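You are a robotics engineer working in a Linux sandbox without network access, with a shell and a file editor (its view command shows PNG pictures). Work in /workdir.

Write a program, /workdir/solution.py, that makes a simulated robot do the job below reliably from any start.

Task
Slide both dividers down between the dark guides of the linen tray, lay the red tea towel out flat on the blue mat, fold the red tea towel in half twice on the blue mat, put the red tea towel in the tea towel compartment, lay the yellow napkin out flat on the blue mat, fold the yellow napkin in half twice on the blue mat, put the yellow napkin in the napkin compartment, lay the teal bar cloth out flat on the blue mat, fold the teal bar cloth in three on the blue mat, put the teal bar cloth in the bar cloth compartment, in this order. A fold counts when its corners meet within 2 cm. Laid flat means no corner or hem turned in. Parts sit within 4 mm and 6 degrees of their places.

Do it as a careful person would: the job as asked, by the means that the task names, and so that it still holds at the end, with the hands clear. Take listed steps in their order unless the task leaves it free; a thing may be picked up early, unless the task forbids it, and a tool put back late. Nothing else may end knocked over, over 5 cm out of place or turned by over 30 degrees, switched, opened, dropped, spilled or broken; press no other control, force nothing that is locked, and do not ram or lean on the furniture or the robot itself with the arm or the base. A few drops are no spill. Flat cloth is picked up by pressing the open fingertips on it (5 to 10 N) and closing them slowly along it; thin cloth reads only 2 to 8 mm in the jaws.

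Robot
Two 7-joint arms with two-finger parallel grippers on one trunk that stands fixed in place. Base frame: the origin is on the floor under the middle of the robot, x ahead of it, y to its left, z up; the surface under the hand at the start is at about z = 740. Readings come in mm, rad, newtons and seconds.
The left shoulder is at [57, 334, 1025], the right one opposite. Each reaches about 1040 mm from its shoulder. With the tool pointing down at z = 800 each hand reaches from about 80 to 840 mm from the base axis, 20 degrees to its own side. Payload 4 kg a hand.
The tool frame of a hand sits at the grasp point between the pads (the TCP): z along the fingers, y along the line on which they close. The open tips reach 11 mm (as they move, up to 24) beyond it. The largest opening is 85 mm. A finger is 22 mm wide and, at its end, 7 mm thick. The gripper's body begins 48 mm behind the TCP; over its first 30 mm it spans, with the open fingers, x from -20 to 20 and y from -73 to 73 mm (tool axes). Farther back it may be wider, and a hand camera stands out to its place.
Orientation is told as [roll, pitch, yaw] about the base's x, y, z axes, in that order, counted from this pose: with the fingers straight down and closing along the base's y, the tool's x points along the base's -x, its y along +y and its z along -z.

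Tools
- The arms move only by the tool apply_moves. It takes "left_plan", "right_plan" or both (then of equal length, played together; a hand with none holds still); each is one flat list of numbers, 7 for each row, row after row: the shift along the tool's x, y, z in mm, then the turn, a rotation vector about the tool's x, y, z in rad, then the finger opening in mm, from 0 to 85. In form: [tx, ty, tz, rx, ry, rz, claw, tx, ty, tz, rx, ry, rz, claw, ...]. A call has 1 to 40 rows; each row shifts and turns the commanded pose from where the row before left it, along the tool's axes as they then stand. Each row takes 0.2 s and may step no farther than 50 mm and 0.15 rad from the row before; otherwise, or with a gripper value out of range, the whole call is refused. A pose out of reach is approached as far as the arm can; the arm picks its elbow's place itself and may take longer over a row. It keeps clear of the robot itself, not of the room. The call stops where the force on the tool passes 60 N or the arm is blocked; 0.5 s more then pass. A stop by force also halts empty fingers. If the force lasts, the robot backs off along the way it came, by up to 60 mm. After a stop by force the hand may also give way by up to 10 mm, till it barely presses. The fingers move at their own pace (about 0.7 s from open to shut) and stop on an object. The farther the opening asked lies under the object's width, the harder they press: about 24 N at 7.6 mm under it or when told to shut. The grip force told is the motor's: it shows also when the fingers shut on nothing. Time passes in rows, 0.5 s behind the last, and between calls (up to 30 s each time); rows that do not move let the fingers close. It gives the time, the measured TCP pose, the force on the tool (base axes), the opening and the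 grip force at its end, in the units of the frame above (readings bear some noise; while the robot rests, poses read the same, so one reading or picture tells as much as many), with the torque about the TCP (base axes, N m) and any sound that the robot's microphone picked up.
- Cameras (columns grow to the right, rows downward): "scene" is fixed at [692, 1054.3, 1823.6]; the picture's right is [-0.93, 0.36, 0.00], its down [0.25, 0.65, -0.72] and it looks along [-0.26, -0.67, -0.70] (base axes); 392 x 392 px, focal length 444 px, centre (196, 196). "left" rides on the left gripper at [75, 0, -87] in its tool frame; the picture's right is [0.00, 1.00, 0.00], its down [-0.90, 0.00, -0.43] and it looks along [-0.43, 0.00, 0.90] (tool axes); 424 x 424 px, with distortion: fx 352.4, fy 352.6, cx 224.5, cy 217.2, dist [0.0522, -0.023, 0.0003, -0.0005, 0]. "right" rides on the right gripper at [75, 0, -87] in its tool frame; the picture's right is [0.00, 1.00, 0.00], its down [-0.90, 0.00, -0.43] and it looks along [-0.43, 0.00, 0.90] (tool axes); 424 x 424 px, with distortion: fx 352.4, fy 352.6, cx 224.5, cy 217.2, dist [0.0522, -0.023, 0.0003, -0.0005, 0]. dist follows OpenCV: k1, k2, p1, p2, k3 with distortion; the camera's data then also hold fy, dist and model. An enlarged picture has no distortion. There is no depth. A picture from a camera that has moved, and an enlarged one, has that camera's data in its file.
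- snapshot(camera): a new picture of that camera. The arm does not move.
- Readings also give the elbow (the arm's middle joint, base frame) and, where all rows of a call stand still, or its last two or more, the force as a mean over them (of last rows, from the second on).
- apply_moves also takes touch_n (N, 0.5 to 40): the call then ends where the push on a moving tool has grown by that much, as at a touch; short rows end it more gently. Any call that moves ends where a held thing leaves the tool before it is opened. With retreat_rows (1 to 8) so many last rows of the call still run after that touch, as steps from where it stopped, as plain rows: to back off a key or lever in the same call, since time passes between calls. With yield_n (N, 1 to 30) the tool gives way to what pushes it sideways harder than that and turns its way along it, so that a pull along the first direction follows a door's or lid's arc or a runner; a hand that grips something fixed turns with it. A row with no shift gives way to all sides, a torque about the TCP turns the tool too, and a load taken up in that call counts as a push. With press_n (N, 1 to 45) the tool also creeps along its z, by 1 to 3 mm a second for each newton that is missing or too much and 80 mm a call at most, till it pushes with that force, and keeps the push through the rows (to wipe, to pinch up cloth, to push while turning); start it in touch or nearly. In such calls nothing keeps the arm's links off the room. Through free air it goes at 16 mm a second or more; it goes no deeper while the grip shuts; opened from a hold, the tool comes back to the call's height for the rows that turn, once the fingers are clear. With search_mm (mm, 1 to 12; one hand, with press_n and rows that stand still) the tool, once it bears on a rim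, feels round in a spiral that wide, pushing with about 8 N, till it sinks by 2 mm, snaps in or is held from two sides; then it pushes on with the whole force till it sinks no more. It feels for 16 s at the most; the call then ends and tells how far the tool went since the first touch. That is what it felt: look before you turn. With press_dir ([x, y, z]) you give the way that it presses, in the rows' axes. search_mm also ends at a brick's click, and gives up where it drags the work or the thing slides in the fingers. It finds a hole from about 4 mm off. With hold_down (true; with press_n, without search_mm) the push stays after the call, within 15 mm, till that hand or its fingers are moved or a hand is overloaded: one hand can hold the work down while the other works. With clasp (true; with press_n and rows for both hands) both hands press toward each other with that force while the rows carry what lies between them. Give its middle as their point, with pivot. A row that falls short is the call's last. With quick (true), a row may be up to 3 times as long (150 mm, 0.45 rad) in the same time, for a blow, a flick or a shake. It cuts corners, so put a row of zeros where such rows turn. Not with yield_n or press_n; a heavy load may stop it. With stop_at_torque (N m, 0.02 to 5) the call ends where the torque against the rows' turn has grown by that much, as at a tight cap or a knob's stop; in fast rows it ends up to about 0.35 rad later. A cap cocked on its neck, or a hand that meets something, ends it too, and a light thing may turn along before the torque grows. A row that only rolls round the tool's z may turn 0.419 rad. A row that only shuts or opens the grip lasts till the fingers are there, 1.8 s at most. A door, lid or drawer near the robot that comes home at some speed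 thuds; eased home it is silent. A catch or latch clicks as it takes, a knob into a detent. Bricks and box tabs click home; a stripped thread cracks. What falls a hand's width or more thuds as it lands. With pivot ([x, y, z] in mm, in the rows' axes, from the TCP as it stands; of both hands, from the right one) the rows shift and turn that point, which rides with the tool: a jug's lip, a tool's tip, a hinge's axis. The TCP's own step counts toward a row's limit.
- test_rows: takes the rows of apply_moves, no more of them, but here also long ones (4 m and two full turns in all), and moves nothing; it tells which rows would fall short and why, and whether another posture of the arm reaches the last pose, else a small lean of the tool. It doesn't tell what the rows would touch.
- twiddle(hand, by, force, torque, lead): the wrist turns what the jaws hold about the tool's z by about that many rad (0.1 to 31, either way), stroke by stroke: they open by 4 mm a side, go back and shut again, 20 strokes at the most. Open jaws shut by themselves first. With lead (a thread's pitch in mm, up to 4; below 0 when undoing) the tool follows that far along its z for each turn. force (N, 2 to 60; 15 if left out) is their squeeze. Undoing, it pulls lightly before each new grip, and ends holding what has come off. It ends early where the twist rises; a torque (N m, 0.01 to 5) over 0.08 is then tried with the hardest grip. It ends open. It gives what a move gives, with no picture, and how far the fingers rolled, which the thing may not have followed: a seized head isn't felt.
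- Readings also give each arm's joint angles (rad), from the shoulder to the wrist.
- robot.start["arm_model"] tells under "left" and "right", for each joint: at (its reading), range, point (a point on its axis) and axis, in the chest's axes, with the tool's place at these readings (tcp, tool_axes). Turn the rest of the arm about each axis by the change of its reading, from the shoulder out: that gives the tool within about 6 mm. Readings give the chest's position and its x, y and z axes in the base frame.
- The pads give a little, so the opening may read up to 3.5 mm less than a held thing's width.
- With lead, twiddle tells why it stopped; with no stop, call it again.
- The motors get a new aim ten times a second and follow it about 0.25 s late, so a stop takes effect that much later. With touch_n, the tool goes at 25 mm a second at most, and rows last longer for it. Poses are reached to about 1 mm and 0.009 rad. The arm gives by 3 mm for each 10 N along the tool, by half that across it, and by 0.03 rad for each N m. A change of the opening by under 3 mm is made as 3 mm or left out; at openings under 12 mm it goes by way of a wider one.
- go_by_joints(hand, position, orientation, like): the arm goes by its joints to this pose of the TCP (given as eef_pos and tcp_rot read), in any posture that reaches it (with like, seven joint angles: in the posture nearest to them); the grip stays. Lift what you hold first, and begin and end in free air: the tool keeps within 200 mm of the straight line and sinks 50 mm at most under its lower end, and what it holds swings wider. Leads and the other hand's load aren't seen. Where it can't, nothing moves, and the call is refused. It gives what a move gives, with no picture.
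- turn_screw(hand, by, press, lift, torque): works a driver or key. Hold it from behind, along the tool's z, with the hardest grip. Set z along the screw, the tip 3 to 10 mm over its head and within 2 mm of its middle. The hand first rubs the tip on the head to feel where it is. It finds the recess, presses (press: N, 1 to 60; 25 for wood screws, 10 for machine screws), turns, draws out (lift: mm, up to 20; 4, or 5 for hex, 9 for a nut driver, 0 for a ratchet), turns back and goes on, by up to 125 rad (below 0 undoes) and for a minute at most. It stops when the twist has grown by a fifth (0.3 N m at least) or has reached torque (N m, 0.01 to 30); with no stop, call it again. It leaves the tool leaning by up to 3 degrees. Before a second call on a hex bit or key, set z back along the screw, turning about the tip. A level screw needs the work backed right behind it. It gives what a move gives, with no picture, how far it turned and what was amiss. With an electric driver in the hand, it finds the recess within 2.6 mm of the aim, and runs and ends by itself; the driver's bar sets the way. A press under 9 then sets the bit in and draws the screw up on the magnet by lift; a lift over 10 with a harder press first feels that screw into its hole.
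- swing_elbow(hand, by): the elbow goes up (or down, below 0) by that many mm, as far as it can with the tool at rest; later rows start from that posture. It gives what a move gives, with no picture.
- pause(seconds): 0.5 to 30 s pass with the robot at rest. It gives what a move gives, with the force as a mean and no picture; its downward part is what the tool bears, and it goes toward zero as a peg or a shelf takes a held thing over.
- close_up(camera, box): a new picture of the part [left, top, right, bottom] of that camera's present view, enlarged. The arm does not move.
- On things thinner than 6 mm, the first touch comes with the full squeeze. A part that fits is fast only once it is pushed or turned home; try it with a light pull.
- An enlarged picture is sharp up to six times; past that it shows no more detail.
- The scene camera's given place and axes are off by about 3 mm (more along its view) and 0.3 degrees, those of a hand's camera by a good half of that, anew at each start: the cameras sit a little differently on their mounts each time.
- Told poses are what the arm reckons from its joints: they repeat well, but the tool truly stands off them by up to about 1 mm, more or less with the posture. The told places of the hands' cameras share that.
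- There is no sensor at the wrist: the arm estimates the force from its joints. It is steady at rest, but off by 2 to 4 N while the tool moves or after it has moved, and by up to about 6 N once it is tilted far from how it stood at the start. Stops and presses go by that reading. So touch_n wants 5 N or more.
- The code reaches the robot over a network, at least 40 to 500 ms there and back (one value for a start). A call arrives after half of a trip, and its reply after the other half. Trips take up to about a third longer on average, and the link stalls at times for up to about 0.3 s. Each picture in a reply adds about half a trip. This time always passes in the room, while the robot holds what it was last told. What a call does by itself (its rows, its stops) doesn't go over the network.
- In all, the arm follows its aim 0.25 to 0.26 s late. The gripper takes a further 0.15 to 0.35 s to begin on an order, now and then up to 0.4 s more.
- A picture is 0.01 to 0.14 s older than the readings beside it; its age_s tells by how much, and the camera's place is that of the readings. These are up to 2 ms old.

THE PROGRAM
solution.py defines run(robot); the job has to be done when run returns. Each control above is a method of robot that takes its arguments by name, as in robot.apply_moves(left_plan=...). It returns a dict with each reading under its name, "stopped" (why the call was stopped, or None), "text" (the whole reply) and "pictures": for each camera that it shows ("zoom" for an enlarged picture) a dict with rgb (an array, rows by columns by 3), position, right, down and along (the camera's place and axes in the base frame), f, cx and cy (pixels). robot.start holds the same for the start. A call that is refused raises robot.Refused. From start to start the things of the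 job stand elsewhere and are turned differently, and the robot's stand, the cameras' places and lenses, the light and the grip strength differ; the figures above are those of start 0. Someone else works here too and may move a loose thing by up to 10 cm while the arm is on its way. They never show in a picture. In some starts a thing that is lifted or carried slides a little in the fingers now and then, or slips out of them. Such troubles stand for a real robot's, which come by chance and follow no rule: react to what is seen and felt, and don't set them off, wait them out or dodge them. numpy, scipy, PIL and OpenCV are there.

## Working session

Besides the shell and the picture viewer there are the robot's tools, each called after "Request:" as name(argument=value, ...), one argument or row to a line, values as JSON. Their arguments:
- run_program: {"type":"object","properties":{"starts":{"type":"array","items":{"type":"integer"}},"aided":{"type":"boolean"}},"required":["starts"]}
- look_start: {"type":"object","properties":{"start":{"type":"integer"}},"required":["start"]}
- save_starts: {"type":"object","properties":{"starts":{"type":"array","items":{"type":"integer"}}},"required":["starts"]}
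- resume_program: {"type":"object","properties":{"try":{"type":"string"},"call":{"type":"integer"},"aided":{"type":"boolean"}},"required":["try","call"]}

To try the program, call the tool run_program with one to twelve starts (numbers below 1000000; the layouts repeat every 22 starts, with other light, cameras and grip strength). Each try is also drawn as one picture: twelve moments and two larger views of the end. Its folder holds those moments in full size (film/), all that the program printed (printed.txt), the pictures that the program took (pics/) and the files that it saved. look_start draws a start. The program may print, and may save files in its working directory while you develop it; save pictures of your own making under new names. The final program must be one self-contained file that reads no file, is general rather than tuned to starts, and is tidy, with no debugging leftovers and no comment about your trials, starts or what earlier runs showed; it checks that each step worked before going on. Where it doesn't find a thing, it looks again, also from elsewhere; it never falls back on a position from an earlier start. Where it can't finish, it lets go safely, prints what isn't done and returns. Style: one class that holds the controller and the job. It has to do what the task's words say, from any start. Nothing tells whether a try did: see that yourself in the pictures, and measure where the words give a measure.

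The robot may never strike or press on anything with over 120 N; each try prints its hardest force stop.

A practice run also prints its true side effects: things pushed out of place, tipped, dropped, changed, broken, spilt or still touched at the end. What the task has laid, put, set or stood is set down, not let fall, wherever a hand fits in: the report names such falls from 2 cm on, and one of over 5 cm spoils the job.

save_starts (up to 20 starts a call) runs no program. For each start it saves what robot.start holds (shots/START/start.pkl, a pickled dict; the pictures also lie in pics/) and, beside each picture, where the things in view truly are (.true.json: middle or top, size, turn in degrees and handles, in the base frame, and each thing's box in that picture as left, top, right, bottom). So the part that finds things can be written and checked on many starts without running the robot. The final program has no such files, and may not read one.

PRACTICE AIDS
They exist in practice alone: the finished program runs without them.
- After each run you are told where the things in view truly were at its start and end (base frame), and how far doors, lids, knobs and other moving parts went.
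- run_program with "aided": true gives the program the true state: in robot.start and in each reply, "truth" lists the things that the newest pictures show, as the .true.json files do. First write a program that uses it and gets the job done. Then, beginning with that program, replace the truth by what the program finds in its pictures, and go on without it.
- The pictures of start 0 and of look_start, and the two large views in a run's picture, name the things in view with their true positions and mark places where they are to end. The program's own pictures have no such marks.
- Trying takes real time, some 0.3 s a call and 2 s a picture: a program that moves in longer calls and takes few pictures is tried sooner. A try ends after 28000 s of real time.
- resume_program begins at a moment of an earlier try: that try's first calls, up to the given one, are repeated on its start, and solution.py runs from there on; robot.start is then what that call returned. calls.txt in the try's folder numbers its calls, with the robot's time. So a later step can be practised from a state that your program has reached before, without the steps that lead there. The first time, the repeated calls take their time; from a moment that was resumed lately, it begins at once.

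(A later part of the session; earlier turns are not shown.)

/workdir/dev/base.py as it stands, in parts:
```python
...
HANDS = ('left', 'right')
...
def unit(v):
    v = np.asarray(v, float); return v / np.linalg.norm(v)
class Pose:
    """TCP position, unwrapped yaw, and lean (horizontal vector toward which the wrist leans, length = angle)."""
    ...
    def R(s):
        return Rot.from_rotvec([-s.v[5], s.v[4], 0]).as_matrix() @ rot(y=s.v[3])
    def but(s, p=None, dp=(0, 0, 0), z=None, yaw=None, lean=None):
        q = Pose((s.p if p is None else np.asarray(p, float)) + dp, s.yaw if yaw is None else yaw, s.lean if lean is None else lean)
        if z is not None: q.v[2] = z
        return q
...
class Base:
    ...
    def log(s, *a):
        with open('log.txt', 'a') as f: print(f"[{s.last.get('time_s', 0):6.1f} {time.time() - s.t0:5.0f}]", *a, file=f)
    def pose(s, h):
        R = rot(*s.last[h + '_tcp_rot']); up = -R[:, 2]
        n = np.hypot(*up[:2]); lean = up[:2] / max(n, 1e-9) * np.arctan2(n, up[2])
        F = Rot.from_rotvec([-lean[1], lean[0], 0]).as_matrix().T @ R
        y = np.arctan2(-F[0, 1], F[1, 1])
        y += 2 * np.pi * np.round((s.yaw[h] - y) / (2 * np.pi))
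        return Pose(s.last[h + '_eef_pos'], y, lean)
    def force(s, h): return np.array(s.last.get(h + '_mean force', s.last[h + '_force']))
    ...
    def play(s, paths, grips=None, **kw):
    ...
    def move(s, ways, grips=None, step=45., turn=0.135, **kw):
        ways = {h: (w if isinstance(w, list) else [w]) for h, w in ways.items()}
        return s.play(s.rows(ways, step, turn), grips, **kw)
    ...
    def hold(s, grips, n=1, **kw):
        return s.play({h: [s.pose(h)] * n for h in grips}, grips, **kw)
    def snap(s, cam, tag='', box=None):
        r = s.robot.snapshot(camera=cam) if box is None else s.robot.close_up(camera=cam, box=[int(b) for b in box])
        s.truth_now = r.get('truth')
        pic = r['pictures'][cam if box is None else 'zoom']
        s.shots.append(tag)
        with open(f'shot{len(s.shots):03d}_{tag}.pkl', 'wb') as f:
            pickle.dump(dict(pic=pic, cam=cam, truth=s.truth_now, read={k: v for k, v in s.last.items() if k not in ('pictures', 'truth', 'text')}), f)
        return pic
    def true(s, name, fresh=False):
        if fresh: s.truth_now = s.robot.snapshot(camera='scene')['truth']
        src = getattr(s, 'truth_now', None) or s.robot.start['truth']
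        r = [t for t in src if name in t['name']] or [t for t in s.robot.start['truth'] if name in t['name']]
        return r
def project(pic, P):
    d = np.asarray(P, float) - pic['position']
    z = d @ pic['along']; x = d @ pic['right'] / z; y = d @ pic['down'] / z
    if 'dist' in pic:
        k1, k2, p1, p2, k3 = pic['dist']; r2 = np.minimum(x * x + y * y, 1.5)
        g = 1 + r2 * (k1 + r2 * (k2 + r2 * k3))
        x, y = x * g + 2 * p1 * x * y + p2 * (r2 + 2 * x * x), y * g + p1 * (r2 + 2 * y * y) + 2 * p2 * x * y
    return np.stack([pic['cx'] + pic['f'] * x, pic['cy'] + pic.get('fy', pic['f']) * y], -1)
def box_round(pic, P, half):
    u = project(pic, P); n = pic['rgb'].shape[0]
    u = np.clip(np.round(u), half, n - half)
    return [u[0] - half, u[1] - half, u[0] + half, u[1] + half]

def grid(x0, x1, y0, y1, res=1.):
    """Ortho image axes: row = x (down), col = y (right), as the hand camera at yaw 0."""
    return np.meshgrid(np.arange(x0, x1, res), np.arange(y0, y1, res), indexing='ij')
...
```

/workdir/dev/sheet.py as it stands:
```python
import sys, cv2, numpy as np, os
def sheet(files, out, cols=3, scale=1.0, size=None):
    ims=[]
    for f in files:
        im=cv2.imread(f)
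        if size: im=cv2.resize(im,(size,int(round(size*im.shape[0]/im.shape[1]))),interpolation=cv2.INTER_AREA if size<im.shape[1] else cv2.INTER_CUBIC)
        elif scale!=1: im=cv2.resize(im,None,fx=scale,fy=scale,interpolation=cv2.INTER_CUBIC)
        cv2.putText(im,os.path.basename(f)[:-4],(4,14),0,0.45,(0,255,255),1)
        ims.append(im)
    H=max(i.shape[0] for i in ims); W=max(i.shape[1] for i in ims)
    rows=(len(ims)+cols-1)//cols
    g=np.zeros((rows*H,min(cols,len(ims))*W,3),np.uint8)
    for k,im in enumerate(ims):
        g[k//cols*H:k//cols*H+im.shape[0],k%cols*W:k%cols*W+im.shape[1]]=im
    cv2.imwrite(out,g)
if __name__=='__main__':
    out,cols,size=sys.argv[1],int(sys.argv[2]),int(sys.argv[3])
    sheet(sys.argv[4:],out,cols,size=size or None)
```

Request:
run_program(
  starts=[0,1,2],
  aided=true,
)

```text
start 0: the program ran to its end; ended at 60 s after 22 calls; force stops 0; side effects: none; picture: runs/005_start0/film.png
truly, at the start (base frame, mm): bamboo divider middle [712.0, -68.0, 766.0], turned -89.0 degrees; bamboo divider middle [762.0, -68.0, 766.0], turned -89.0 degrees; red tea towel middle [656.0, 425.0, 757.0], its own corners [[727.0, 494.0, 741.0], [773.0, 451.0, 748.0], [735.0, 358.0, 741.0], [574.0, 442.0, 745.0]], 23% lying open; blue mat top [440.0, 10.0, 742.0], turned -90.0 degrees; tea towel compartment top [676.0, -410.0, 748.0], turned -90.0 degrees; yellow napkin middle [392.0, 437.0, 756.0], its own corners [[359.0, 529.0, 741.0], [352.0, 403.0, 742.0], [441.0, 320.0, 741.0], [436.0, 550.0, 741.0]], 37% lying open; napkin compartment top [495.0, -410.0, 748.0], turned -90.0 degrees; teal bar cloth middle [699.0, 153.0, 764.0], its own corners [[766.0, 145.0, 744.0], [678.0, 99.0, 745.0], [760.0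, 135.0, 763.0], [671.0, 265.0, 743.0]], 26% lying open; bar cloth compartment top [344.0, -410.0, 748.0], turned -90.0 degrees; bamboo linen tray middle [525.0, -410.0, 764.0], turned -90.0 degrees; divider rest middle [737.0, -68.0, 750.0], turned -89.0 degrees
truly, at the end (base frame, mm): bamboo divider middle [712.0, -68.0, 766.0], turned -89.0 degrees; bamboo divider middle [762.0, -68.0, 766.0], turned -89.0 degrees; red tea towel middle [429.0, -102.0, 756.0], its own corners [[437.0, 76.0, 747.0], [415.0, 2.0, 743.0], [453.0, -99.0, 752.0], [419.0, -213.0, 764.0]], 28% lying open; blue mat top [440.0, 10.0, 742.0], turned -90.0 degrees; tea towel compartment top [676.0, -410.0, 748.0], turned -90.0 degrees; yellow napkin middle [392.0, 437.0, 756.0], its own corners [[359.0, 529.0, 741.0], [352.0, 403.0, 742.0], [441.0, 320.0, 741.0], [436.0, 550.0, 741.0]], 37% lying open; napkin compartment top [495.0, -410.0, 748.0], turned -90.0 degrees; teal bar cloth middle [699.0, 153.0, 764.0], its own corners [[766.0, 145.0, 744.0], [678.0, 99.0, 745.0], [760.0, 135.0, 763.0], [671.0, 265.0, 743.0]], 26% lying open; bar cloth compartment top [344.0, -410.0, 748.0], turned -90.0 degrees

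start 1: the program ran to its end; ended at 65 s after 22 calls; force stops 0; side effects: none; picture: runs/005_start1/film.png
truly, at the start (base frame, mm): bamboo divider middle [743.0, -114.0, 766.0], turned -101.0 degrees; bamboo divider middle [792.0, -124.0, 766.0], turned -101.0 degrees; red tea towel middle [656.0, 362.0, 758.0], its own corners [[732.0, 419.0, 741.0], [763.0, 350.0, 741.0], [724.0, 280.0, 741.0], [620.0, 453.0, 742.0]], 23% lying open; blue mat top [490.0, -40.0, 742.0], turned -90.0 degrees; tea towel compartment top [726.0, -460.0, 748.0], turned -90.0 degrees; yellow napkin middle [430.0, 330.0, 755.0], its own corners [[402.0, 426.0, 741.0], [385.0, 292.0, 743.0], [434.0, 267.0, 758.0], [477.0, 432.0, 741.0]], 33% lying open; napkin compartment top [545.0, -460.0, 748.0], turned -90.0 degrees; teal bar cloth middle [764.0, 107.0, 762.0], its own corners [[835.0, 109.0, 744.0], [753.0, 18.0, 746.0], [820.0, 66.0, 760.0], [694.0, 223.0, 746.0]], 27% lying open; bar cloth compartment top [394.0, -460.0, 748.0], turned -90.0 degrees; divider rest middle [768.0, -119.0, 750.0], turned -101.0 degrees; bamboo linen tray middle [575.0, -460.0, 764.0], turned -90.0 degrees
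truly, at the end (base frame, mm): bamboo divider middle [743.0, -114.0, 766.0], turned -101.0 degrees; bamboo divider middle [792.0, -124.0, 766.0], turned -101.0 degrees; red tea towel middle [656.0, 362.0, 758.0], its own corners [[732.0, 419.0, 741.0], [763.0, 350.0, 741.0], [725.0, 277.0, 741.0], [620.0, 453.0, 742.0]], 24% lying open; blue mat top [490.0, -40.0, 742.0], turned -90.0 degrees; tea towel compartment top [726.0, -460.0, 748.0], turned -90.0 degrees; yellow napkin middle [470.0, -106.0, 755.0], its own corners [[463.0, -31.0, 743.0], [503.0, -73.0, 754.0], [484.0, -158.0, 759.0], [431.0, 13.0, 743.0]], 22% lying open; napkin compartment top [545.0, -460.0, 748.0], turned -90.0 degrees; teal bar cloth middle [764.0, 107.0, 762.0], its own corners [[835.0, 109.0, 744.0], [753.0, 18.0, 746.0], [820.0, 66.0, 760.0], [694.0, 223.0, 746.0]], 27% lying open; bar cloth compartment top [394.0, -460.0, 748.0], turned -90.0 degrees

start 2: the program ran to its end; ended at 66 s after 22 calls; force stops 0; side effects: none; picture: runs/005_start2/film.png
truly, at the start (base frame, mm): bamboo divider middle [711.0, -56.0, 766.0], turned -65.0 degrees; bamboo divider middle [757.0, -36.0, 766.0], turned -65.0 degrees; red tea towel middle [654.0, 419.0, 755.0], its own corners [[726.0, 487.0, 741.0], [770.0, 435.0, 741.0], [736.0, 329.0, 741.0], [550.0, 465.0, 743.0]], 25% lying open; blue mat top [440.0, 10.0, 742.0], turned -90.0 degrees; tea towel compartment top [676.0, -410.0, 748.0], turned -90.0 degrees; yellow napkin middle [379.0, 402.0, 758.0], its own corners [[377.0, 485.0, 741.0], [338.0, 364.0, 742.0], [397.0, 299.0, 754.0], [420.0, 491.0, 741.0]], 28% lying open; napkin compartment top [495.0, -410.0, 748.0], turned -90.0 degrees;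 teal bar cloth middle [728.0, 152.0, 765.0], its own corners [[793.0, 160.0, 744.0], [719.0, 97.0, 745.0], [790.0, 155.0, 766.0], [673.0, 250.0, 743.0]], 24% lying open; bar cloth compartment top [344.0, -410.0, 748.0], turned -90.0 degrees; bamboo linen tray middle [525.0, -410.0, 764.0], turned -90.0 degrees; divider rest middle [734.0, -46.0, 750.0], turned -65.0 degrees
truly, at the end (base frame, mm): bamboo divider middle [711.0, -56.0, 766.0], turned -65.0 degrees; bamboo divider middle [757.0, -36.0, 766.0], turned -65.0 degrees; red tea towel middle [654.0, 419.0, 755.0], its own corners [[726.0, 487.0, 741.0], [770.0, 435.0, 741.0], [736.0, 329.0, 741.0], [550.0, 465.0, 743.0]], 25% lying open; blue mat top [440.0, 10.0, 742.0], turned -90.0 degrees; tea towel compartment top [676.0, -410.0, 748.0], turned -90.0 degrees; yellow napkin middle [379.0, 402.0, 758.0], its own corners [[377.0, 485.0, 741.0], [338.0, 364.0, 742.0], [397.0, 299.0, 754.0], [420.0, 491.0, 741.0]], 28% lying open; napkin compartment top [495.0, -410.0, 748.0], turned -90.0 degrees; teal bar cloth middle [432.0, 8.0, 749.0], its own corners [[566.0, 90.0, 745.0], [360.0, 145.0, 745.0], [460.0, -43.0, 745.0], [501.0, -143.0, 746.0]], 75% lying open; bar cloth compartment top [344.0, -410.0, 748.0], turned -90.0 degrees
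```

```bash
cd /workdir; cat runs/005_start0/log.txt; tail -n 9 runs/005_start[12]/log.txt | grep corners; python3 dev/sheet.py dev/v.png 8 240 $(for s in 0 1 2; do ls runs/005_start$s/pics/*.png | grep -v /000_; done)
```

```text
[  13.0    10] posture left Pose([ 440.3  329.7 1079.6], 4.707, [ 0.003 -0.004]) [-0.19, 0.18, -0.232, 1.557, 0.045, 1.414, -1.611] None
[  25.5    21] posture right Pose([ 439.9 -329.3 1080.1], -4.712, [-0.002  0.002]) [-0.131, 0.169, -0.159, 1.564, 0.03, 1.408, -1.599] None
[  27.3    22] rows 6 {} l: Pose([ 655.8  447.  1000.9], 4.714, [-0.     0.004]) w85.1 F[ 0.5  1.1 -0.6]
[  29.2    26] rows 6 {} l: Pose([592.4 437.  777.8], 4.513, [-0.004  0.001]) w36.5 F[-2.7  1.4 -1.6]
[  30.9    31] rows 1 {'touch_n': 5} l: Pose([591.8 438.  765.9], 4.513, [-0.002  0.   ]) w36.9 F[-0.4  2.3  1.5] stopped in row 1 (left hand): the force on the tool changed by as much as was asked; the commanded pose now lies on the row's line, as far along as the tool got
[  37.7    50] rows 4 {'press_n': 7} l: Pose([592.4 438.3 766.9], 4.506, [ 0.002 -0.002]) w4.2 F[-2.4  1.8  6.9]
[  38.9    54] rows 2 {} l: Pose([590.8 438.2 835.6], 4.506, [ 0.002 -0.002]) w3.4 F[-1.4 -0.6 -1.6]
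[  42.2    69] rows 12 {} l: Pose([ 399.2  210.1 1241.9], 4.712, [-0.305  0.098]) w3.4 F[-2.9  2.  -2.8]
[  44.0    74] rows 5 {} r: Pose([ 399.5 -140.   999.9], -4.710, [ 0.001 -0.595]) w85.1 F[ 1.3 -1.3 -2.6]
[  44.0    76] [{'name': 'red tea towel', 'centre': [411.0, 198.0, 1072.0], 'corners': [[361.0, 122.0, 1068.0], [436.0, 120.0, 999.0], [456.0, 253.0, 914.0], [401.0, 300.0, 921.0]], 'top_z': 1252.0, 'own_corners': [[401.0, 300.0, 921.0], [394.0, 175.0, 855.0], [444.0, 161.0, 1043.0], [401.0, 206.0, 1209.0]], 'lies_open': 0.09}]
[  47.1    83] rows 8 {} r: Pose([ 439.1 -490.3 1048.6], -4.717, [-0.002 -0.007]) w85.1 F[ 0.2 -0.3 -1. ]
[  51.5    98] rows 19 {} l: Pose([ 441.  -217.1  781.2], 4.716, [-0.004 -0.   ]) w3.4 F[-1.1  3.3  0.1]
[  53.1   105] rows 2 {} l: Pose([ 441.2 -216.   781.7], 4.716, [-0.004  0.002]) w50.2 F[-2.2  2.1 -0.4]
[  56.5   109] rows 13 {} l: Pose([ 441.8  140.2 1119.6], 4.714, [-0.002  0.003]) w84.7 F[-0.6 -0.1 -0.3]
[  59.1   111] rows 9 {} r: Pose([ 439.7 -120.1 1119.9], -4.712, [0.003 0.001]) w85.1 F[ 0.7 -1.  -0.2]
[  59.1   112] [{'name': 'red tea towel', 'centre': [429.0, -102.0, 756.0], 'corners': [[382.0, 70.0, 758.0], [417.0, -256.0, 764.0], [481.0, -235.0, 765.0], [437.0, 76.0, 747.0]], 'top_z': 789.0, 'own_corners': [[437.0, 76.0, 747.0], [415.0, 2.0, 743.0], [453.0, -99.0, 752.0], [419.0, -213.0, 764.0]], 'lies_open': 0.28}]
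[  48.4   106] [{'name': 'yellow napkin', 'centre': [459.0, 156.0, 1024.0], 'corners': [[402.0, 149.0, 947.0], [433.0, 85.0, 907.0], [536.0, 134.0, 1000.0], [473.0, 227.0, 1019.0]], 'top_z': 1115.0, 'own_corners': [[453.0, 88.0, 889.0], [473.0, 165.0, 973.0], [459.0, 158.0, 1088.0], [434.0, 231.0, 917.0]], 'lies_open': 0.15}]
[  64.2   147] [{'name': 'yellow napkin', 'centre': [470.0, -106.0, 755.0], 'corners': [[411.0, -22.0, 749.0], [468.0, -193.0, 746.0], [550.0, -144.0, 743.0], [431.0, 13.0, 743.0]], 'top_z': 785.0, 'own_corners': [[463.0, -31.0, 743.0], [503.0, -73.0, 754.0], [484.0, -158.0, 759.0], [431.0, 13.0, 743.0]], 'lies_open': 0.22}]
[  49.0    83] [{'name': 'teal bar cloth', 'centre': [412.0, 198.0, 946.0], 'corners': [[354.0, 186.0, 816.0], [389.0, 139.0, 893.0], [482.0, 198.0, 865.0], [440.0, 261.0, 863.0]], 'top_z': 1100.0, 'own_corners': [[440.0, 261.0, 863.0], [374.0, 188.0, 792.0], [468.0, 191.0, 940.0], [394.0, 224.0, 1078.0]], 'lies_open': 0.16}]
[  65.2   116] [{'name': 'teal bar cloth', 'centre': [432.0, 8.0, 749.0], 'corners': [[375.0, -103.0, 755.0], [501.0, -143.0, 746.0], [566.0, 90.0, 745.0], [357.0, 147.0, 760.0]], 'top_z': 771.0, 'own_corners': [[566.0, 90.0, 745.0], [360.0, 145.0, 745.0], [460.0, -43.0, 745.0], [501.0, -143.0, 746.0]], 'lies_open': 0.75}]
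```

View /workdir/dev/v.png

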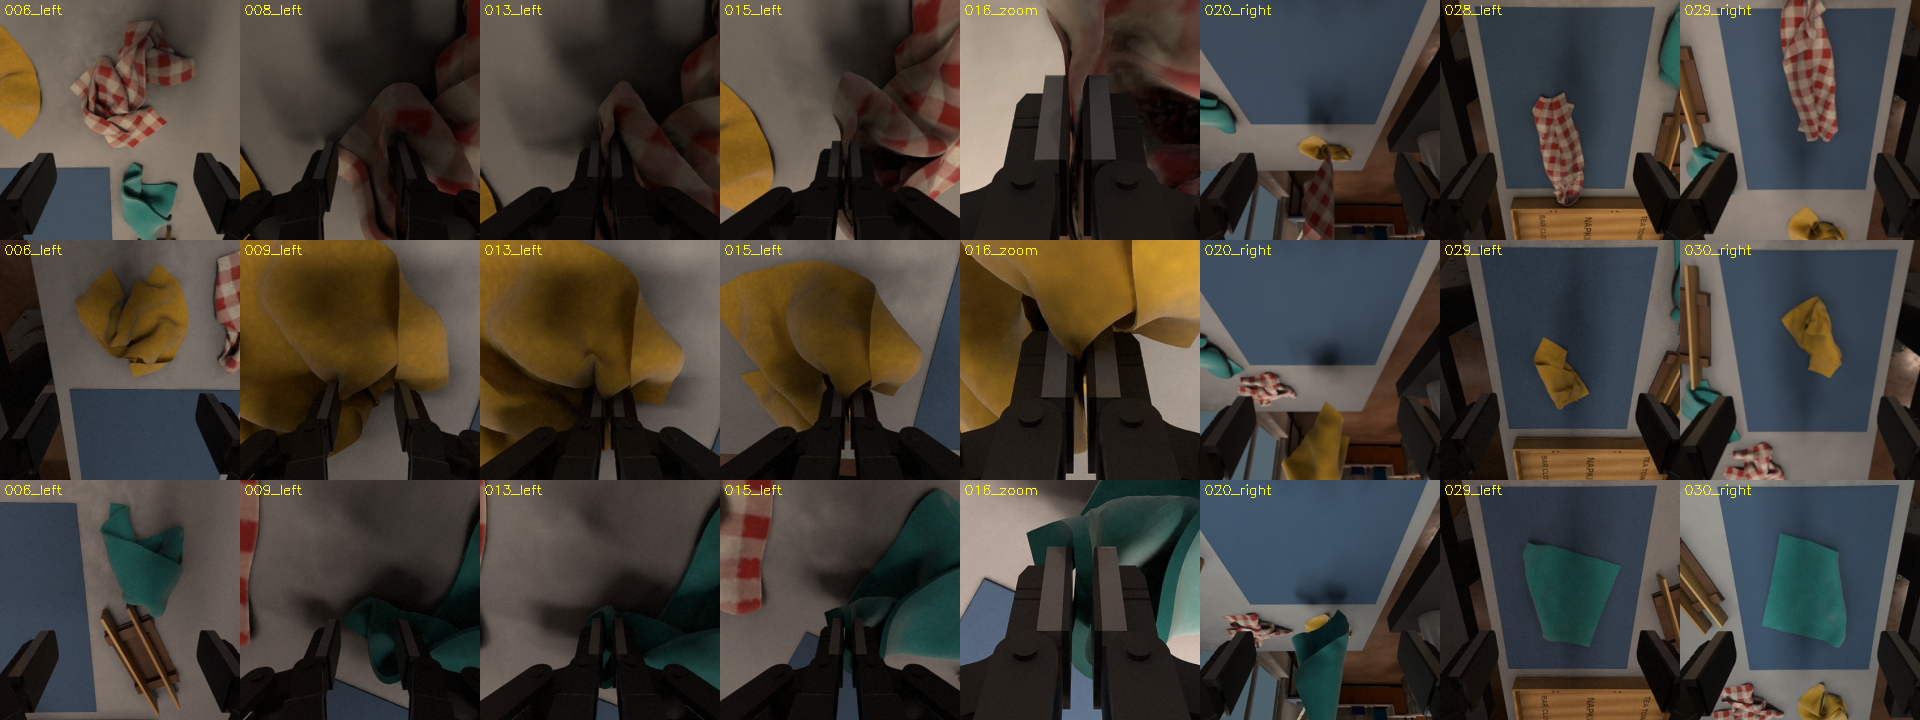

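```bash
cd /workdir
python3 - <<'EOF'
import sys; sys.path.insert(0,'dev')
from base import *
import json
W=700
canvas=np.full((W,W*2,3),255,np.uint8)
def lc(rgb):
    a=np.log(rgb.astype(float)+4)
    return np.stack([a[...,0]-a[...,1],a[...,2]-a[...,1]],-1)
rng=np.random.default_rng(0)
for s in range(22):
    d=pickle.load(open(f'shots/{s}/start.pkl','rb'))
    t={th['name']:th for th in json.load(open(f'shots/{s}/pics/000_scene.true.json'))['things']}
    mat=np.array(t['tea towel compartment']['top'])+[-236,420,-6]
    out=[]
    for cam in ('scene','left','right'):
        pic=d['pictures'][cam]; im=cv2.GaussianBlur(pic['rgb'],(0,0),0.7); n=im.shape[0]
        def samp(P):
            u=project(pic,P).astype(int); ok=(u>=0).all(1)&(u<n).all(1)
            if cam!='scene': ok&=(u[:,1]<262)|((u[:,0]>110)&(u[:,0]<330))
            return im[u[ok,1],u[ok,0]]
        T=samp(np.c_[mat[0]+rng.uniform(-180,180,300),mat[1]+rng.choice([-256,250],300),np.full(300,740)])
        M=samp(np.c_[mat[0]+rng.uniform(-170,170,300),mat[1]+rng.uniform(-230,230,300),np.full(300,742)])
        if len(T)<10 or len(M)<10: continue
        t0=np.median(lc(T),0); m0=np.median(lc(M),0)
        out.append(f'{cam[0]} T{np.round(t0,2)} M-T{np.round(m0-t0,2)} v{int(np.median(T))}')
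        if cam=='scene': continue
        sets=[(T,(90,90,90)),(M,(255,0,0))]
        for nm,col in (('red tea towel',(0,0,255)),('yellow napkin',(0,200,220)),('teal bar cloth',(160,160,0))):
            c=np.array(t[nm]['centre']); sets.append((samp(c+np.c_[rng.uniform(-35,35,(400,2)),np.zeros(400)]),col))
        sets.append((samp(mat+[85,-420,6]+np.c_[rng.uniform(-220,220,200),rng.uniform(-140,140,200),np.zeros(200)]),(0,90,160)))
        for S,col in sets:
            for k,v in enumerate((lc(S),lc(S)-t0)):
                for a,b in v:
                    x,y=int(W/2+a*200)+k*W,int(W*0.3-b*200)
                    if k*W<=x<(k+1)*W and 0<=y<W: canvas[y,x]=col
    print(s,*out)
for k in range(2):
    for g in np.arange(-2,2.1,.5):
        cv2.line(canvas,(int(W/2+g*200)+k*W,0),(int(W/2+g*200)+k*W,8),(0,0,0)); cv2.putText(canvas,str(g),(int(W/2+g*200)+k*W,20),0,.4,(0,0,0))
        cv2.putText(canvas,str(g),(k*W,int(W*.3-g*200)),0,.4,(0,0,0))
cv2.imwrite('dev/v.png',canvas)
EOF
```

```text
0 s T[ 0.08 -0.14] M-T[-0.26  0.24] v104 l T[ 0.1  -0.11] M-T[-0.26  0.25] v109 r T[ 0.09 -0.08] M-T[-0.27  0.25] v84
1 s T[ 0.08 -0.07] M-T[-0.26  0.24] v98 l T[ 0.08 -0.07] M-T[-0.27  0.25] v92 r T[ 0.06 -0.06] M-T[-0.27  0.25] v91
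2 s T[ 0.52 -0.9 ] M-T[-0.7   1.07] v73 l T[ 0.11 -0.07] M-T[-0.27  0.25] v89 r T[ 0.01 -0.04] M-T[-0.27  0.24] v103
3 s T[ 0.59 -0.93] M-T[-0.74  1.08] v63 l T[ 0.07 -0.06] M-T[-0.27  0.24] v87 r T[ 0.08 -0.06] M-T[-0.27  0.24] v101
4 s T[ 0.46 -0.62] M-T[-0.63  0.8 ] v71 l T[ 0.05 -0.06] M-T[-0.27  0.24] v103 r T[ 0.06 -0.07] M-T[-0.27  0.25] v85
5 s T[ 0.28 -0.39] M-T[-0.49  0.58] v94 l T[ 0.14 -0.09] M-T[-0.27  0.25] v97 r T[ 0.13 -0.09] M-T[-0.28  0.25] v73
6 s T[ 0.03 -0.02] M-T[-0.26  0.24] v115 l T[ 0.05 -0.03] M-T[-0.27  0.25] v101
7 s T[-0.06  0.01] M-T[-0.28  0.25] v95 l T[ 0.06 -0.08] M-T[-0.28  0.24] v102 r T[ 0.09 -0.09] M-T[-0.27  0.25] v75
8 s T[ 0.05 -0.05] M-T[-0.27  0.24] v112 l T[ 0.11 -0.1 ] M-T[-0.27  0.25] v103
9 s T[ 0.08 -0.06] M-T[-0.26  0.24] v84 l T[ 0.1  -0.08] M-T[-0.27  0.25] v92 r T[ 0.13 -0.1 ] M-T[-0.26  0.25] v85
10 s T[ 0.06 -0.03] M-T[-0.26  0.24] v122 l T[ 0.05 -0.05] M-T[-0.27  0.25] v111 r T[ 0.09 -0.07] M-T[-0.27  0.25] v99
11 s T[ 0.07 -0.07] M-T[-0.26  0.24] v111 l T[ 0.03 -0.04] M-T[-0.27  0.25] v94 r T[ 0.08 -0.08] M-T[-0.27  0.24] v102
12 s T[ 0.06 -0.02] M-T[-0.26  0.24] v104 l T[ 0.11 -0.07] M-T[-0.27  0.25] v93 r T[-0.01  0.  ] M-T[-0.28  0.25] v80
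13 s T[ 0.09 -0.09] M-T[-0.25  0.23] v118 l T[ 0.11 -0.09] M-T[-0.28  0.25] v75 r T[ 0.08 -0.08] M-T[-0.27  0.25] v83
14 s T[ 0.05 -0.05] M-T[-0.26  0.23] v95 l T[ 0.02 -0.03] M-T[-0.27  0.25] v102 r T[ 0.08 -0.07] M-T[-0.27  0.24] v112
15 s T[ 0.55 -0.77] M-T[-0.69  0.93] v67 l T[ 0.05 -0.05] M-T[-0.27  0.24] v93 r T[ 0.08 -0.08] M-T[-0.27  0.25] v97
16 s T[ 0.07 -0.07] M-T[-0.26  0.25] v107 l T[ 0.09 -0.08] M-T[-0.27  0.25] v104 r T[ 0.09 -0.06] M-T[-0.27  0.25] v84
17 s T[ 0.04 -0.04] M-T[-0.26  0.24] v104 l T[ 0.05 -0.05] M-T[-0.27  0.25] v95
18 s T[ 0.1 -0.1] M-T[-0.26  0.24] v95 l T[ 0.11 -0.11] M-T[-0.26  0.25] v90 r T[ 0.08 -0.1 ] M-T[-0.27  0.25] v82
19 s T[ 0.09 -0.04] M-T[-0.25  0.23] v101 l T[ 0.07 -0.07] M-T[-0.27  0.24] v97 r T[ 0.07 -0.05] M-T[-0.27  0.25] v79
20 s T[ 0.04 -0.03] M-T[-0.27  0.24] v97 l T[ 0.04 -0.02] M-T[-0.27  0.25] v97 r T[0.02 0.  ] M-T[-0.28  0.25] v80
21 s T[ 0.41 -0.58] M-T[-0.62  0.76] v81 l T[ 0.08 -0.05] M-T[-0.27  0.24] v109 r T[ 0.06 -0.04] M-T[-0.27  0.25] v96
```

View /workdir/dev/v.png

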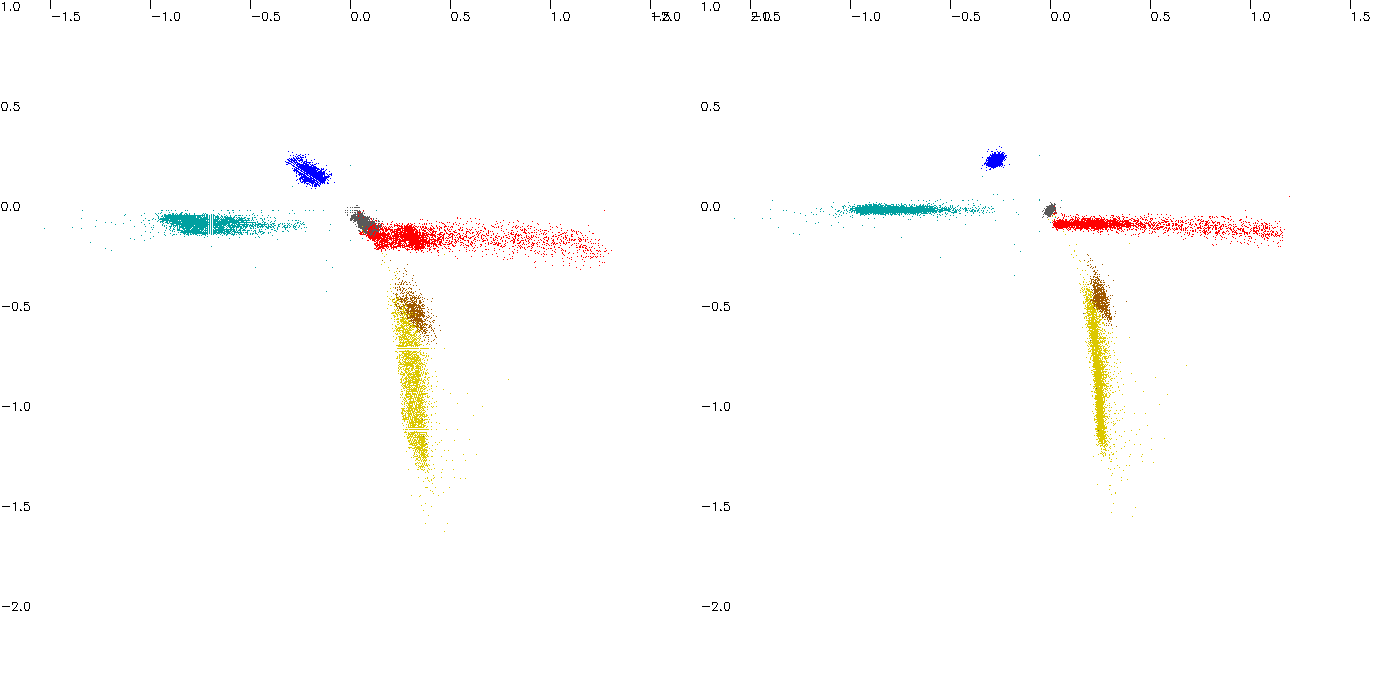

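```bash
cd /workdir; cat > dev/vis.py <<'EOF'
from base import *
from scipy import ndimage as ndi
MAT_TINT = np.array([-0.27, 0.245])
def finger_mask(n=424):
    m = np.ones((n, n), np.uint8)
    cv2.fillPoly(m, [np.array([[0, 310], [58, 260], [106, 260], [112, 320], [60, 424], [0, 424]]), np.array([[424, 305], [380, 260], [334, 260], [330, 320], [380, 424], [424, 424]])], 0)
    return m
def tint(pic):
    """log chroma relative to the table's grey, and brightness"""
    if 'tint' not in pic:
        a = np.log(cv2.GaussianBlur(pic['rgb'].astype(np.float32), (0, 0), 0.7) + 4)
        t = np.stack([a[..., 0] - a[..., 1], a[..., 2] - a[..., 1]], -1)
        lit = a[..., 1] > np.log(35)
        grey = np.array([0.07, -0.06])
        for r in (0.13, 0.06, 0.04):
            on = np.concatenate([t[lit & (np.abs(t - grey).max(-1) < r)], t[lit & (np.abs(t - grey - MAT_TINT).max(-1) < r)] - MAT_TINT])
            if len(on) > 500: grey = np.median(on, 0)
        pic['tint'] = np.dstack([t - grey, a[..., 1]]).astype(np.float32)
    return pic['tint']
def warp(pic, img, X, Y, z):
    u = project(pic, np.stack([X, Y, np.full_like(X, z, dtype=float)], -1)).astype(np.float32) - 0.5
    n = img.shape[0]
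    ok = (u >= 1).all(-1) & (u <= n - 2).all(-1)
    if 'dist' in pic: ok &= cv2.remap(finger_mask(), u[..., 0], u[..., 1], cv2.INTER_NEAREST) > 0
    return cv2.remap(img, u[..., 0], u[..., 1], cv2.INTER_LINEAR), ok
def classify(T, name):
    a, b = T[..., 0], T[..., 1]
    if name == 'teal': return (a < -0.2) & (b < 0.02 - 0.25 * a) & (b > -0.2), (a < -0.45) & (np.abs(b) < 0.15)
    if name == 'yellow': return (b < -0.2) & (a > 0.02) & (a < -0.75 * b), (b < -0.8) & (a < -0.5 * b) & (a > 0)
    if name == 'red': return (b > -0.16 - 0.15 * a) & (b < -0.045 + 0.35 * np.maximum(a - 0.03, 0)) & (a > -0.02), (a > 0.6) & (b > -0.25)
def silhouette(pic, name, X, Y, z=744.):
    T, ok = warp(pic, tint(pic), X, Y, z)
    weak, strong = classify(T, name)
    weak = cv2.morphologyEx((weak & ok).astype(np.uint8), cv2.MORPH_OPEN, np.ones((3, 3), np.uint8))
    weak = cv2.morphologyEx(weak, cv2.MORPH_CLOSE, np.ones((3, 3), np.uint8))
    lab, n = ndi.label(weak)
    if not n: return weak > 0, ok
    k = 1 + np.argmax(ndi.sum(strong & ok, lab, np.arange(1, n + 1)))
    return ndi.binary_fill_holes(lab == k), ok
def outline(mask, X, Y):
    c = max(cv2.findContours(mask.astype(np.uint8), cv2.RETR_EXTERNAL, cv2.CHAIN_APPROX_NONE)[0], key=len)[:, 0]
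    P = np.c_[X[c[:, 1], c[:, 0]], Y[c[:, 1], c[:, 0]]]
    P = ndi.gaussian_filter1d(P, 1.0, axis=0, mode='wrap')
    if np.sum(P[:, 0] * np.roll(P[:, 1], -1) - P[:, 1] * np.roll(P[:, 0], -1)) < 0: P = P[::-1]
    P = np.vstack([P, P[:1]]); s = np.r_[0, np.cumsum(np.linalg.norm(np.diff(P, axis=0), axis=1))]
    t = np.arange(0, s[-1], 1.)
    return np.c_[np.interp(t, s, P[:, 0]), np.interp(t, s, P[:, 1])]
def cross(a, b): return a[..., 0] * b[..., 1] - a[..., 1] * b[..., 0]
def corners(C, arm=22):
    n = len(C)
    u, v = C - np.roll(C, 10, 0), np.roll(C, -10, 0) - C
    turn = np.arctan2(cross(u, v), (u * v).sum(1))
    out = []
    for i in np.flatnonzero((turn > 0.6) & (turn == ndi.maximum_filter1d(turn, 21, mode='wrap'))):
        arms = []
        for sg in (1, -1):
            P = C[(i + sg * np.arange(4, arm)) % n]; m = P.mean(0)
            _, sv, Vt = np.linalg.svd(P - m); d = Vt[0] * np.sign(Vt[0] @ (P[-1] - P[0]))
            arms.append((m, d, sv[1] / np.sqrt(len(P))))
        (m1, d1, e1), (m2, d2, e2) = arms
        ang = np.arctan2(cross(d1, d2), d1 @ d2) % (2 * np.pi)
        if ang > 2.5 or ang < 0.3: continue
        tip = m1 + d1 * cross(m2 - m1, d2) / cross(d1, d2)
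        gap = np.linalg.norm(C[(i + np.arange(-6, 7)) % n] - tip, axis=1).min()
        run = []
        for sg in (1, -1):
            P = C[(i + sg * np.arange(min(400, n // 2))) % n]
            w = P[10:] - P[:-10]; a = np.unwrap(np.arctan2(w[:, 1], w[:, 0]))[4:]
            kink = np.flatnonzero(np.abs(a[10:] - a[:-10]) > 0.4)
            run.append(kink[0] + 19 if len(kink) else len(P))
        out.append(dict(i=i, p=tip if gap < 4 else C[i], inward=unit(d1 + d2), angle=ang, gap=gap, rough=max(e1, e2), run=run, d=(d1, d2)))
    return out
def draw(pic, name, cen, truth=None, half=200):
    X, Y = grid(cen[0] - half, cen[0] + half, cen[1] - half, cen[1] + half)
    m, ok = silhouette(pic, name, X, Y)
    im = warp(pic, pic['rgb'], X, Y, 744.)[0].copy()
    im = np.clip(im * 1.35, 0, 255).astype(np.uint8)
    px = lambda p: (int(round(p[1] - Y[0, 0])), int(round(p[0] - X[0, 0])))
    if m.sum() < 500: return im
    C = outline(m, X, Y)
    for p in C[::3]:
        if 0 <= min(px(p)) and max(px(p)) < 2 * half: im[px(p)[::-1]] = (255, 255, 255)
    for k in corners(C):
        cv2.circle(im, px(k['p']), 2, (0, 255, 0), -1)
        x, y = px(k['p'] - k['inward'] * 22)
        cv2.putText(im, f"{np.degrees(k['angle']):.0f} {k['gap']:.1f}", (x - 22, y), 0, .36, (0, 255, 0))
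        cv2.putText(im, f"{k['run'][0]} {k['run'][1]}", (x - 22, y + 10), 0, .33, (160, 255, 255))
    if truth:
        for j, p in enumerate(truth['own_corners']):
            cv2.circle(im, px(p), 5, (255, 0, 255), 1); cv2.putText(im, str(j), (px(p)[0] + 5, px(p)[1]), 0, .36, (255, 120, 255))
    return im
def tile(ims, cols, out='/workdir/dev/v.png'):
    ims = list(ims); ims += [ims[0] * 0] * (-len(ims) % cols)
    cv2.imwrite(out, np.vstack([np.hstack(ims[k:k + cols]) for k in range(0, len(ims), cols)])[..., ::-1])
EOF
python3 - <<'EOF'
import sys; sys.path.insert(0,'dev')
from vis import *
import glob
ims=[]
for s,name in enumerate(['red','yellow','teal']):
    for f in sorted(glob.glob(f'runs/005_start{s}/shot*.pkl')):
        if 'pile' in f or 'laid' in f:
            d=pickle.load(open(f,'rb')); t=[x for x in d['truth'] if name in x['name']][0]
            ims.append(draw(d['pic'],name,t['centre'],t))
tile(ims,3)
EOF
```

```text
(no output)
```

View /workdir/dev/v.png

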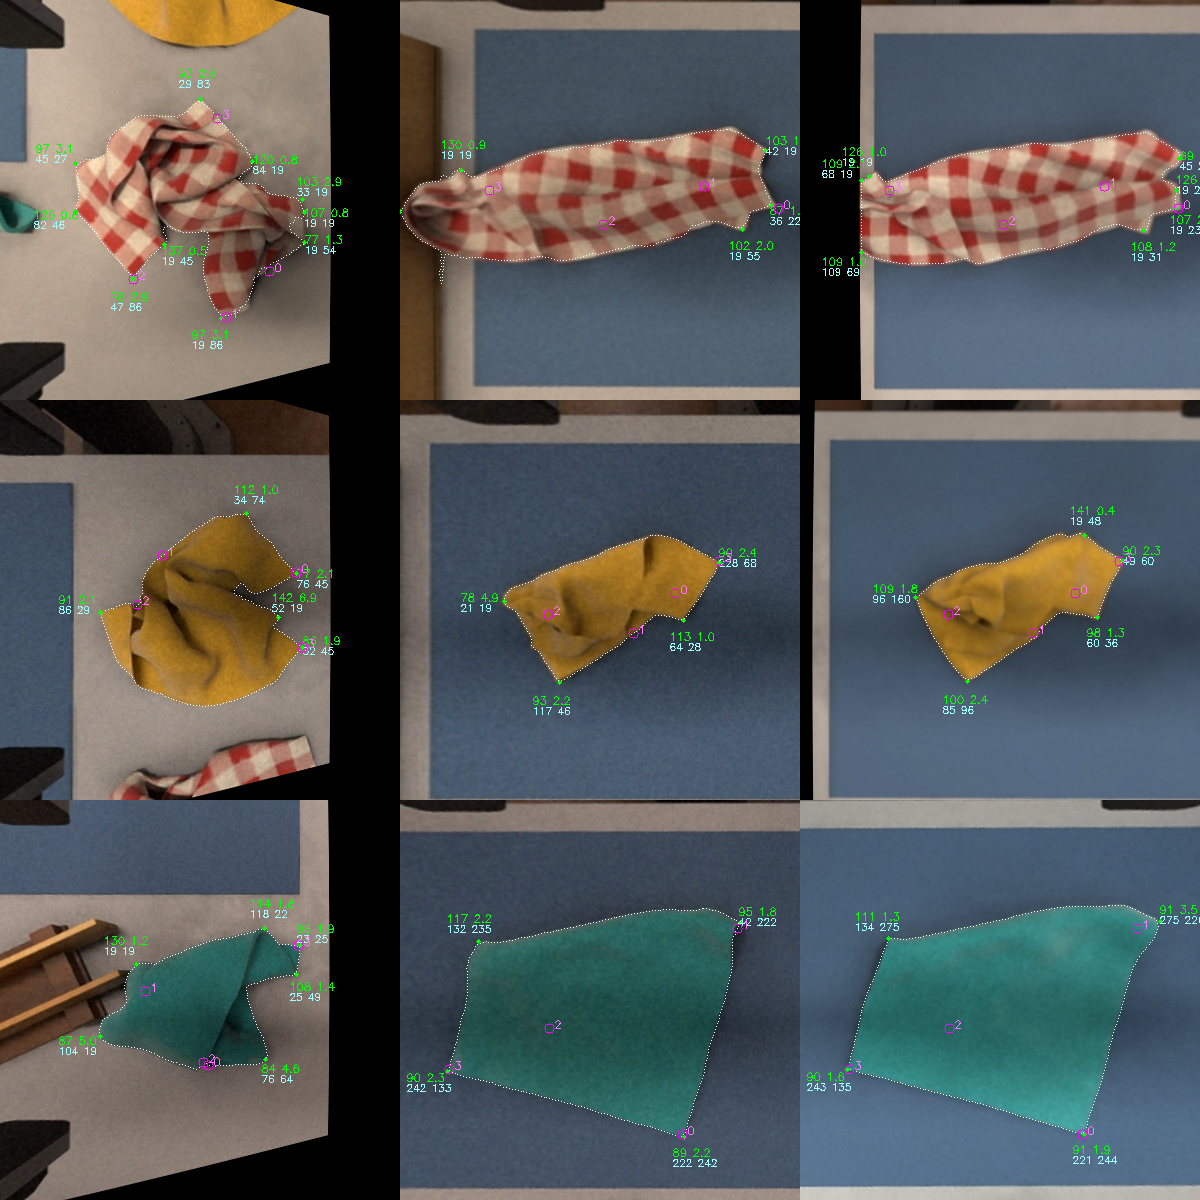

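```bash
cd /workdir; cat >> dev/base.py <<'EOF'
def test(c, ways):
    plans = {}
    for h, path in ways.items():
        a = c.pose(h); rows = []
        for b in path:
            rows += [*(a.R.T @ (b.p - a.p)), *Rot.from_matrix(a.R.T @ b.R).as_rotvec(), c.grip[h]]; a = b
        plans[h + '_plan'] = [float(x) for x in rows]
    return c.robot.test_rows(**plans)
EOF
cat > solution.py <<'EOF'
import sys; sys.path.insert(0, '/workdir/dev')
from vis import *
SG = {'left': 1, 'right': -1}
def run(robot):
    c = Base(robot); c.yaw = {'left': 4.71, 'right': -4.71}
    c.move({h: Pose([440, SG[h] * 150, 900], SG[h] * 1.5 * np.pi) for h in HANDS}, {h: 30 for h in HANDS})
    pic = c.snap('scene'); c.snap('scene', 'z', box_round(pic, [440, 0, 980], 70))
    for name, yl, yr, lean in (('outer', 1.5, -1.5, 0), ('outer lean', 1.5, -1.5, 0.3), ('far', 1, -1, 0), ('far lean', 1, -1, .3), ('one inner', .5, -1.5, 0), ('one inner lean', .5, -1.5, 0.3)):
        yaw = {'left': yl * np.pi, 'right': yr * np.pi}
        ways = {h: [Pose([440, SG[h] * 200, 900], (yaw[h] + c.pose(h).yaw) / 2)] + [Pose([440, SG[h] * d / 2, 800], yaw[h], (0, SG[h] * lean)) for d in range(300, 10, -10)] for h in HANDS}
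        t = time.time(); r = test(c, ways); c.log(name, round(time.time() - t, 1), list(r.keys()), r['text'][:420])
    r = test(c, {'left': [Pose([440, 200, 900], 4.71)]}); c.log(r)
    # lay the teal cloth by corners 0 and 3
    P = np.array(c.true('teal', True)[0]['own_corners'])[:, :2]
    A = {'left': P[0], 'right': P[3]}; u = unit(A['left'] - A['right']); n = np.array([u[1], -u[0]])
    yaw = np.arctan2(u[1], u[0]) + np.pi
    yaws = {'left': yaw, 'right': yaw - 3 * np.pi}
    g = {h: A[h] - SG[h] * u * 14 - n * 14 for h in HANDS}
    c.move({h: [Pose([*g[h], 830], yaws[h]), Pose([*g[h], 772], yaws[h])] for h in HANDS})
    for h in HANDS: c.snap(h, 'before')
    c.play({h: [c.pose(h)] * 3 for h in HANDS}, {h: [30, 15, 0] for h in HANDS}, press_n=8)
    for h in HANDS: c.snap(h, 'pinched')
    d = np.linalg.norm(g['left'] - g['right'])
    c.move({h: [c.pose(h).but(z=850), Pose([330, 10 + SG[h] * (d / 2 - 15), 1020], SG[h] * 1.5 * np.pi)] for h in HANDS})
    pic = c.snap('scene'); c.snap('scene', 'z', box_round(pic, [330, 0, 900], 60))
    c.hold({h: 0 for h in HANDS}, 3)
    for k in range(8):
        c.move({'left': [c.pose('left').but(dp=(0, 6, 0))] * 3})
        c.log('R', c.force('right'), c.pose('left').p[1] - c.pose('right').p[1], d)
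        if c.force('right')[1] - c.force('left')[1] > 16: break
    for h in HANDS: c.snap(h, 'taut')
    c.move({h: Pose([570, 10 + SG[h] * (d / 2 + 1), 769], SG[h] * 1.5 * np.pi) for h in HANDS}, step=35)
    c.hold({h: 35 for h in HANDS})
    c.move({h: [c.pose(h).but(z=830), Pose([440, 10 + SG[h] * 95, 1113], SG[h] * 1.5 * np.pi)] for h in HANDS}, {h: [35] * 2 + [85] * 20 for h in HANDS})
    for h in HANDS: c.snap(h, 'laid')
    c.log(c.true('teal'))
EOF
```

```text
(no output)
```

Request:
resume_program(
  try="005_start2",
  call=20,
  aided=true,
)

```text
start 2: the program ran to its end; ended at 108 s after 36 calls; force stops 0; side effects: none; picture: runs/006_start2/film.png
truly, at the start (base frame, mm): bamboo divider middle [711.0, -56.0, 766.0], turned -65.0 degrees; bamboo divider middle [757.0, -36.0, 766.0], turned -65.0 degrees; red tea towel middle [654.0, 419.0, 755.0], its own corners [[726.0, 487.0, 741.0], [770.0, 435.0, 741.0], [736.0, 329.0, 741.0], [550.0, 465.0, 743.0]], 25% lying open; blue mat top [440.0, 10.0, 742.0], turned -90.0 degrees; tea towel compartment top [676.0, -410.0, 748.0], turned -90.0 degrees; yellow napkin middle [379.0, 402.0, 758.0], its own corners [[377.0, 485.0, 741.0], [338.0, 364.0, 742.0], [397.0, 299.0, 754.0], [420.0, 491.0, 741.0]], 28% lying open; napkin compartment top [495.0, -410.0, 748.0], turned -90.0 degrees; teal bar cloth middle [728.0, 152.0, 765.0], its own corners [[793.0, 160.0, 744.0], [719.0, 97.0, 745.0], [790.0, 155.0, 766.0], [673.0, 250.0, 743.0]], 24% lying open; bar cloth compartment top [344.0, -410.0, 748.0], turned -90.0 degrees; bamboo linen tray middle [525.0, -410.0, 764.0], turned -90.0 degrees; divider rest middle [734.0, -46.0, 750.0], turned -65.0 degrees
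truly, at the end (base frame, mm): bamboo divider middle [711.0, -56.0, 766.0], turned -65.0 degrees; bamboo divider middle [757.0, -36.0, 766.0], turned -65.0 degrees; red tea towel middle [654.0, 419.0, 755.0], its own corners [[726.0, 487.0, 741.0], [770.0, 435.0, 741.0], [736.0, 329.0, 741.0], [550.0, 465.0, 743.0]], 25% lying open; blue mat top [440.0, 10.0, 742.0], turned -90.0 degrees; tea towel compartment top [676.0, -410.0, 748.0], turned -90.0 degrees; yellow napkin middle [379.0, 402.0, 758.0], its own corners [[377.0, 485.0, 741.0], [338.0, 364.0, 742.0], [397.0, 299.0, 754.0], [420.0, 491.0, 741.0]], 28% lying open; napkin compartment top [495.0, -410.0, 748.0], turned -90.0 degrees; teal bar cloth middle [472.0, 8.0, 745.0], its own corners [[592.0, 128.0, 745.0], [349.0, 132.0, 745.0], [353.0, -117.0, 745.0], [595.0, -112.0, 745.0]], 100% lying open; bar cloth compartment top [344.0, -410.0, 748.0], turned -90.0 degrees
```

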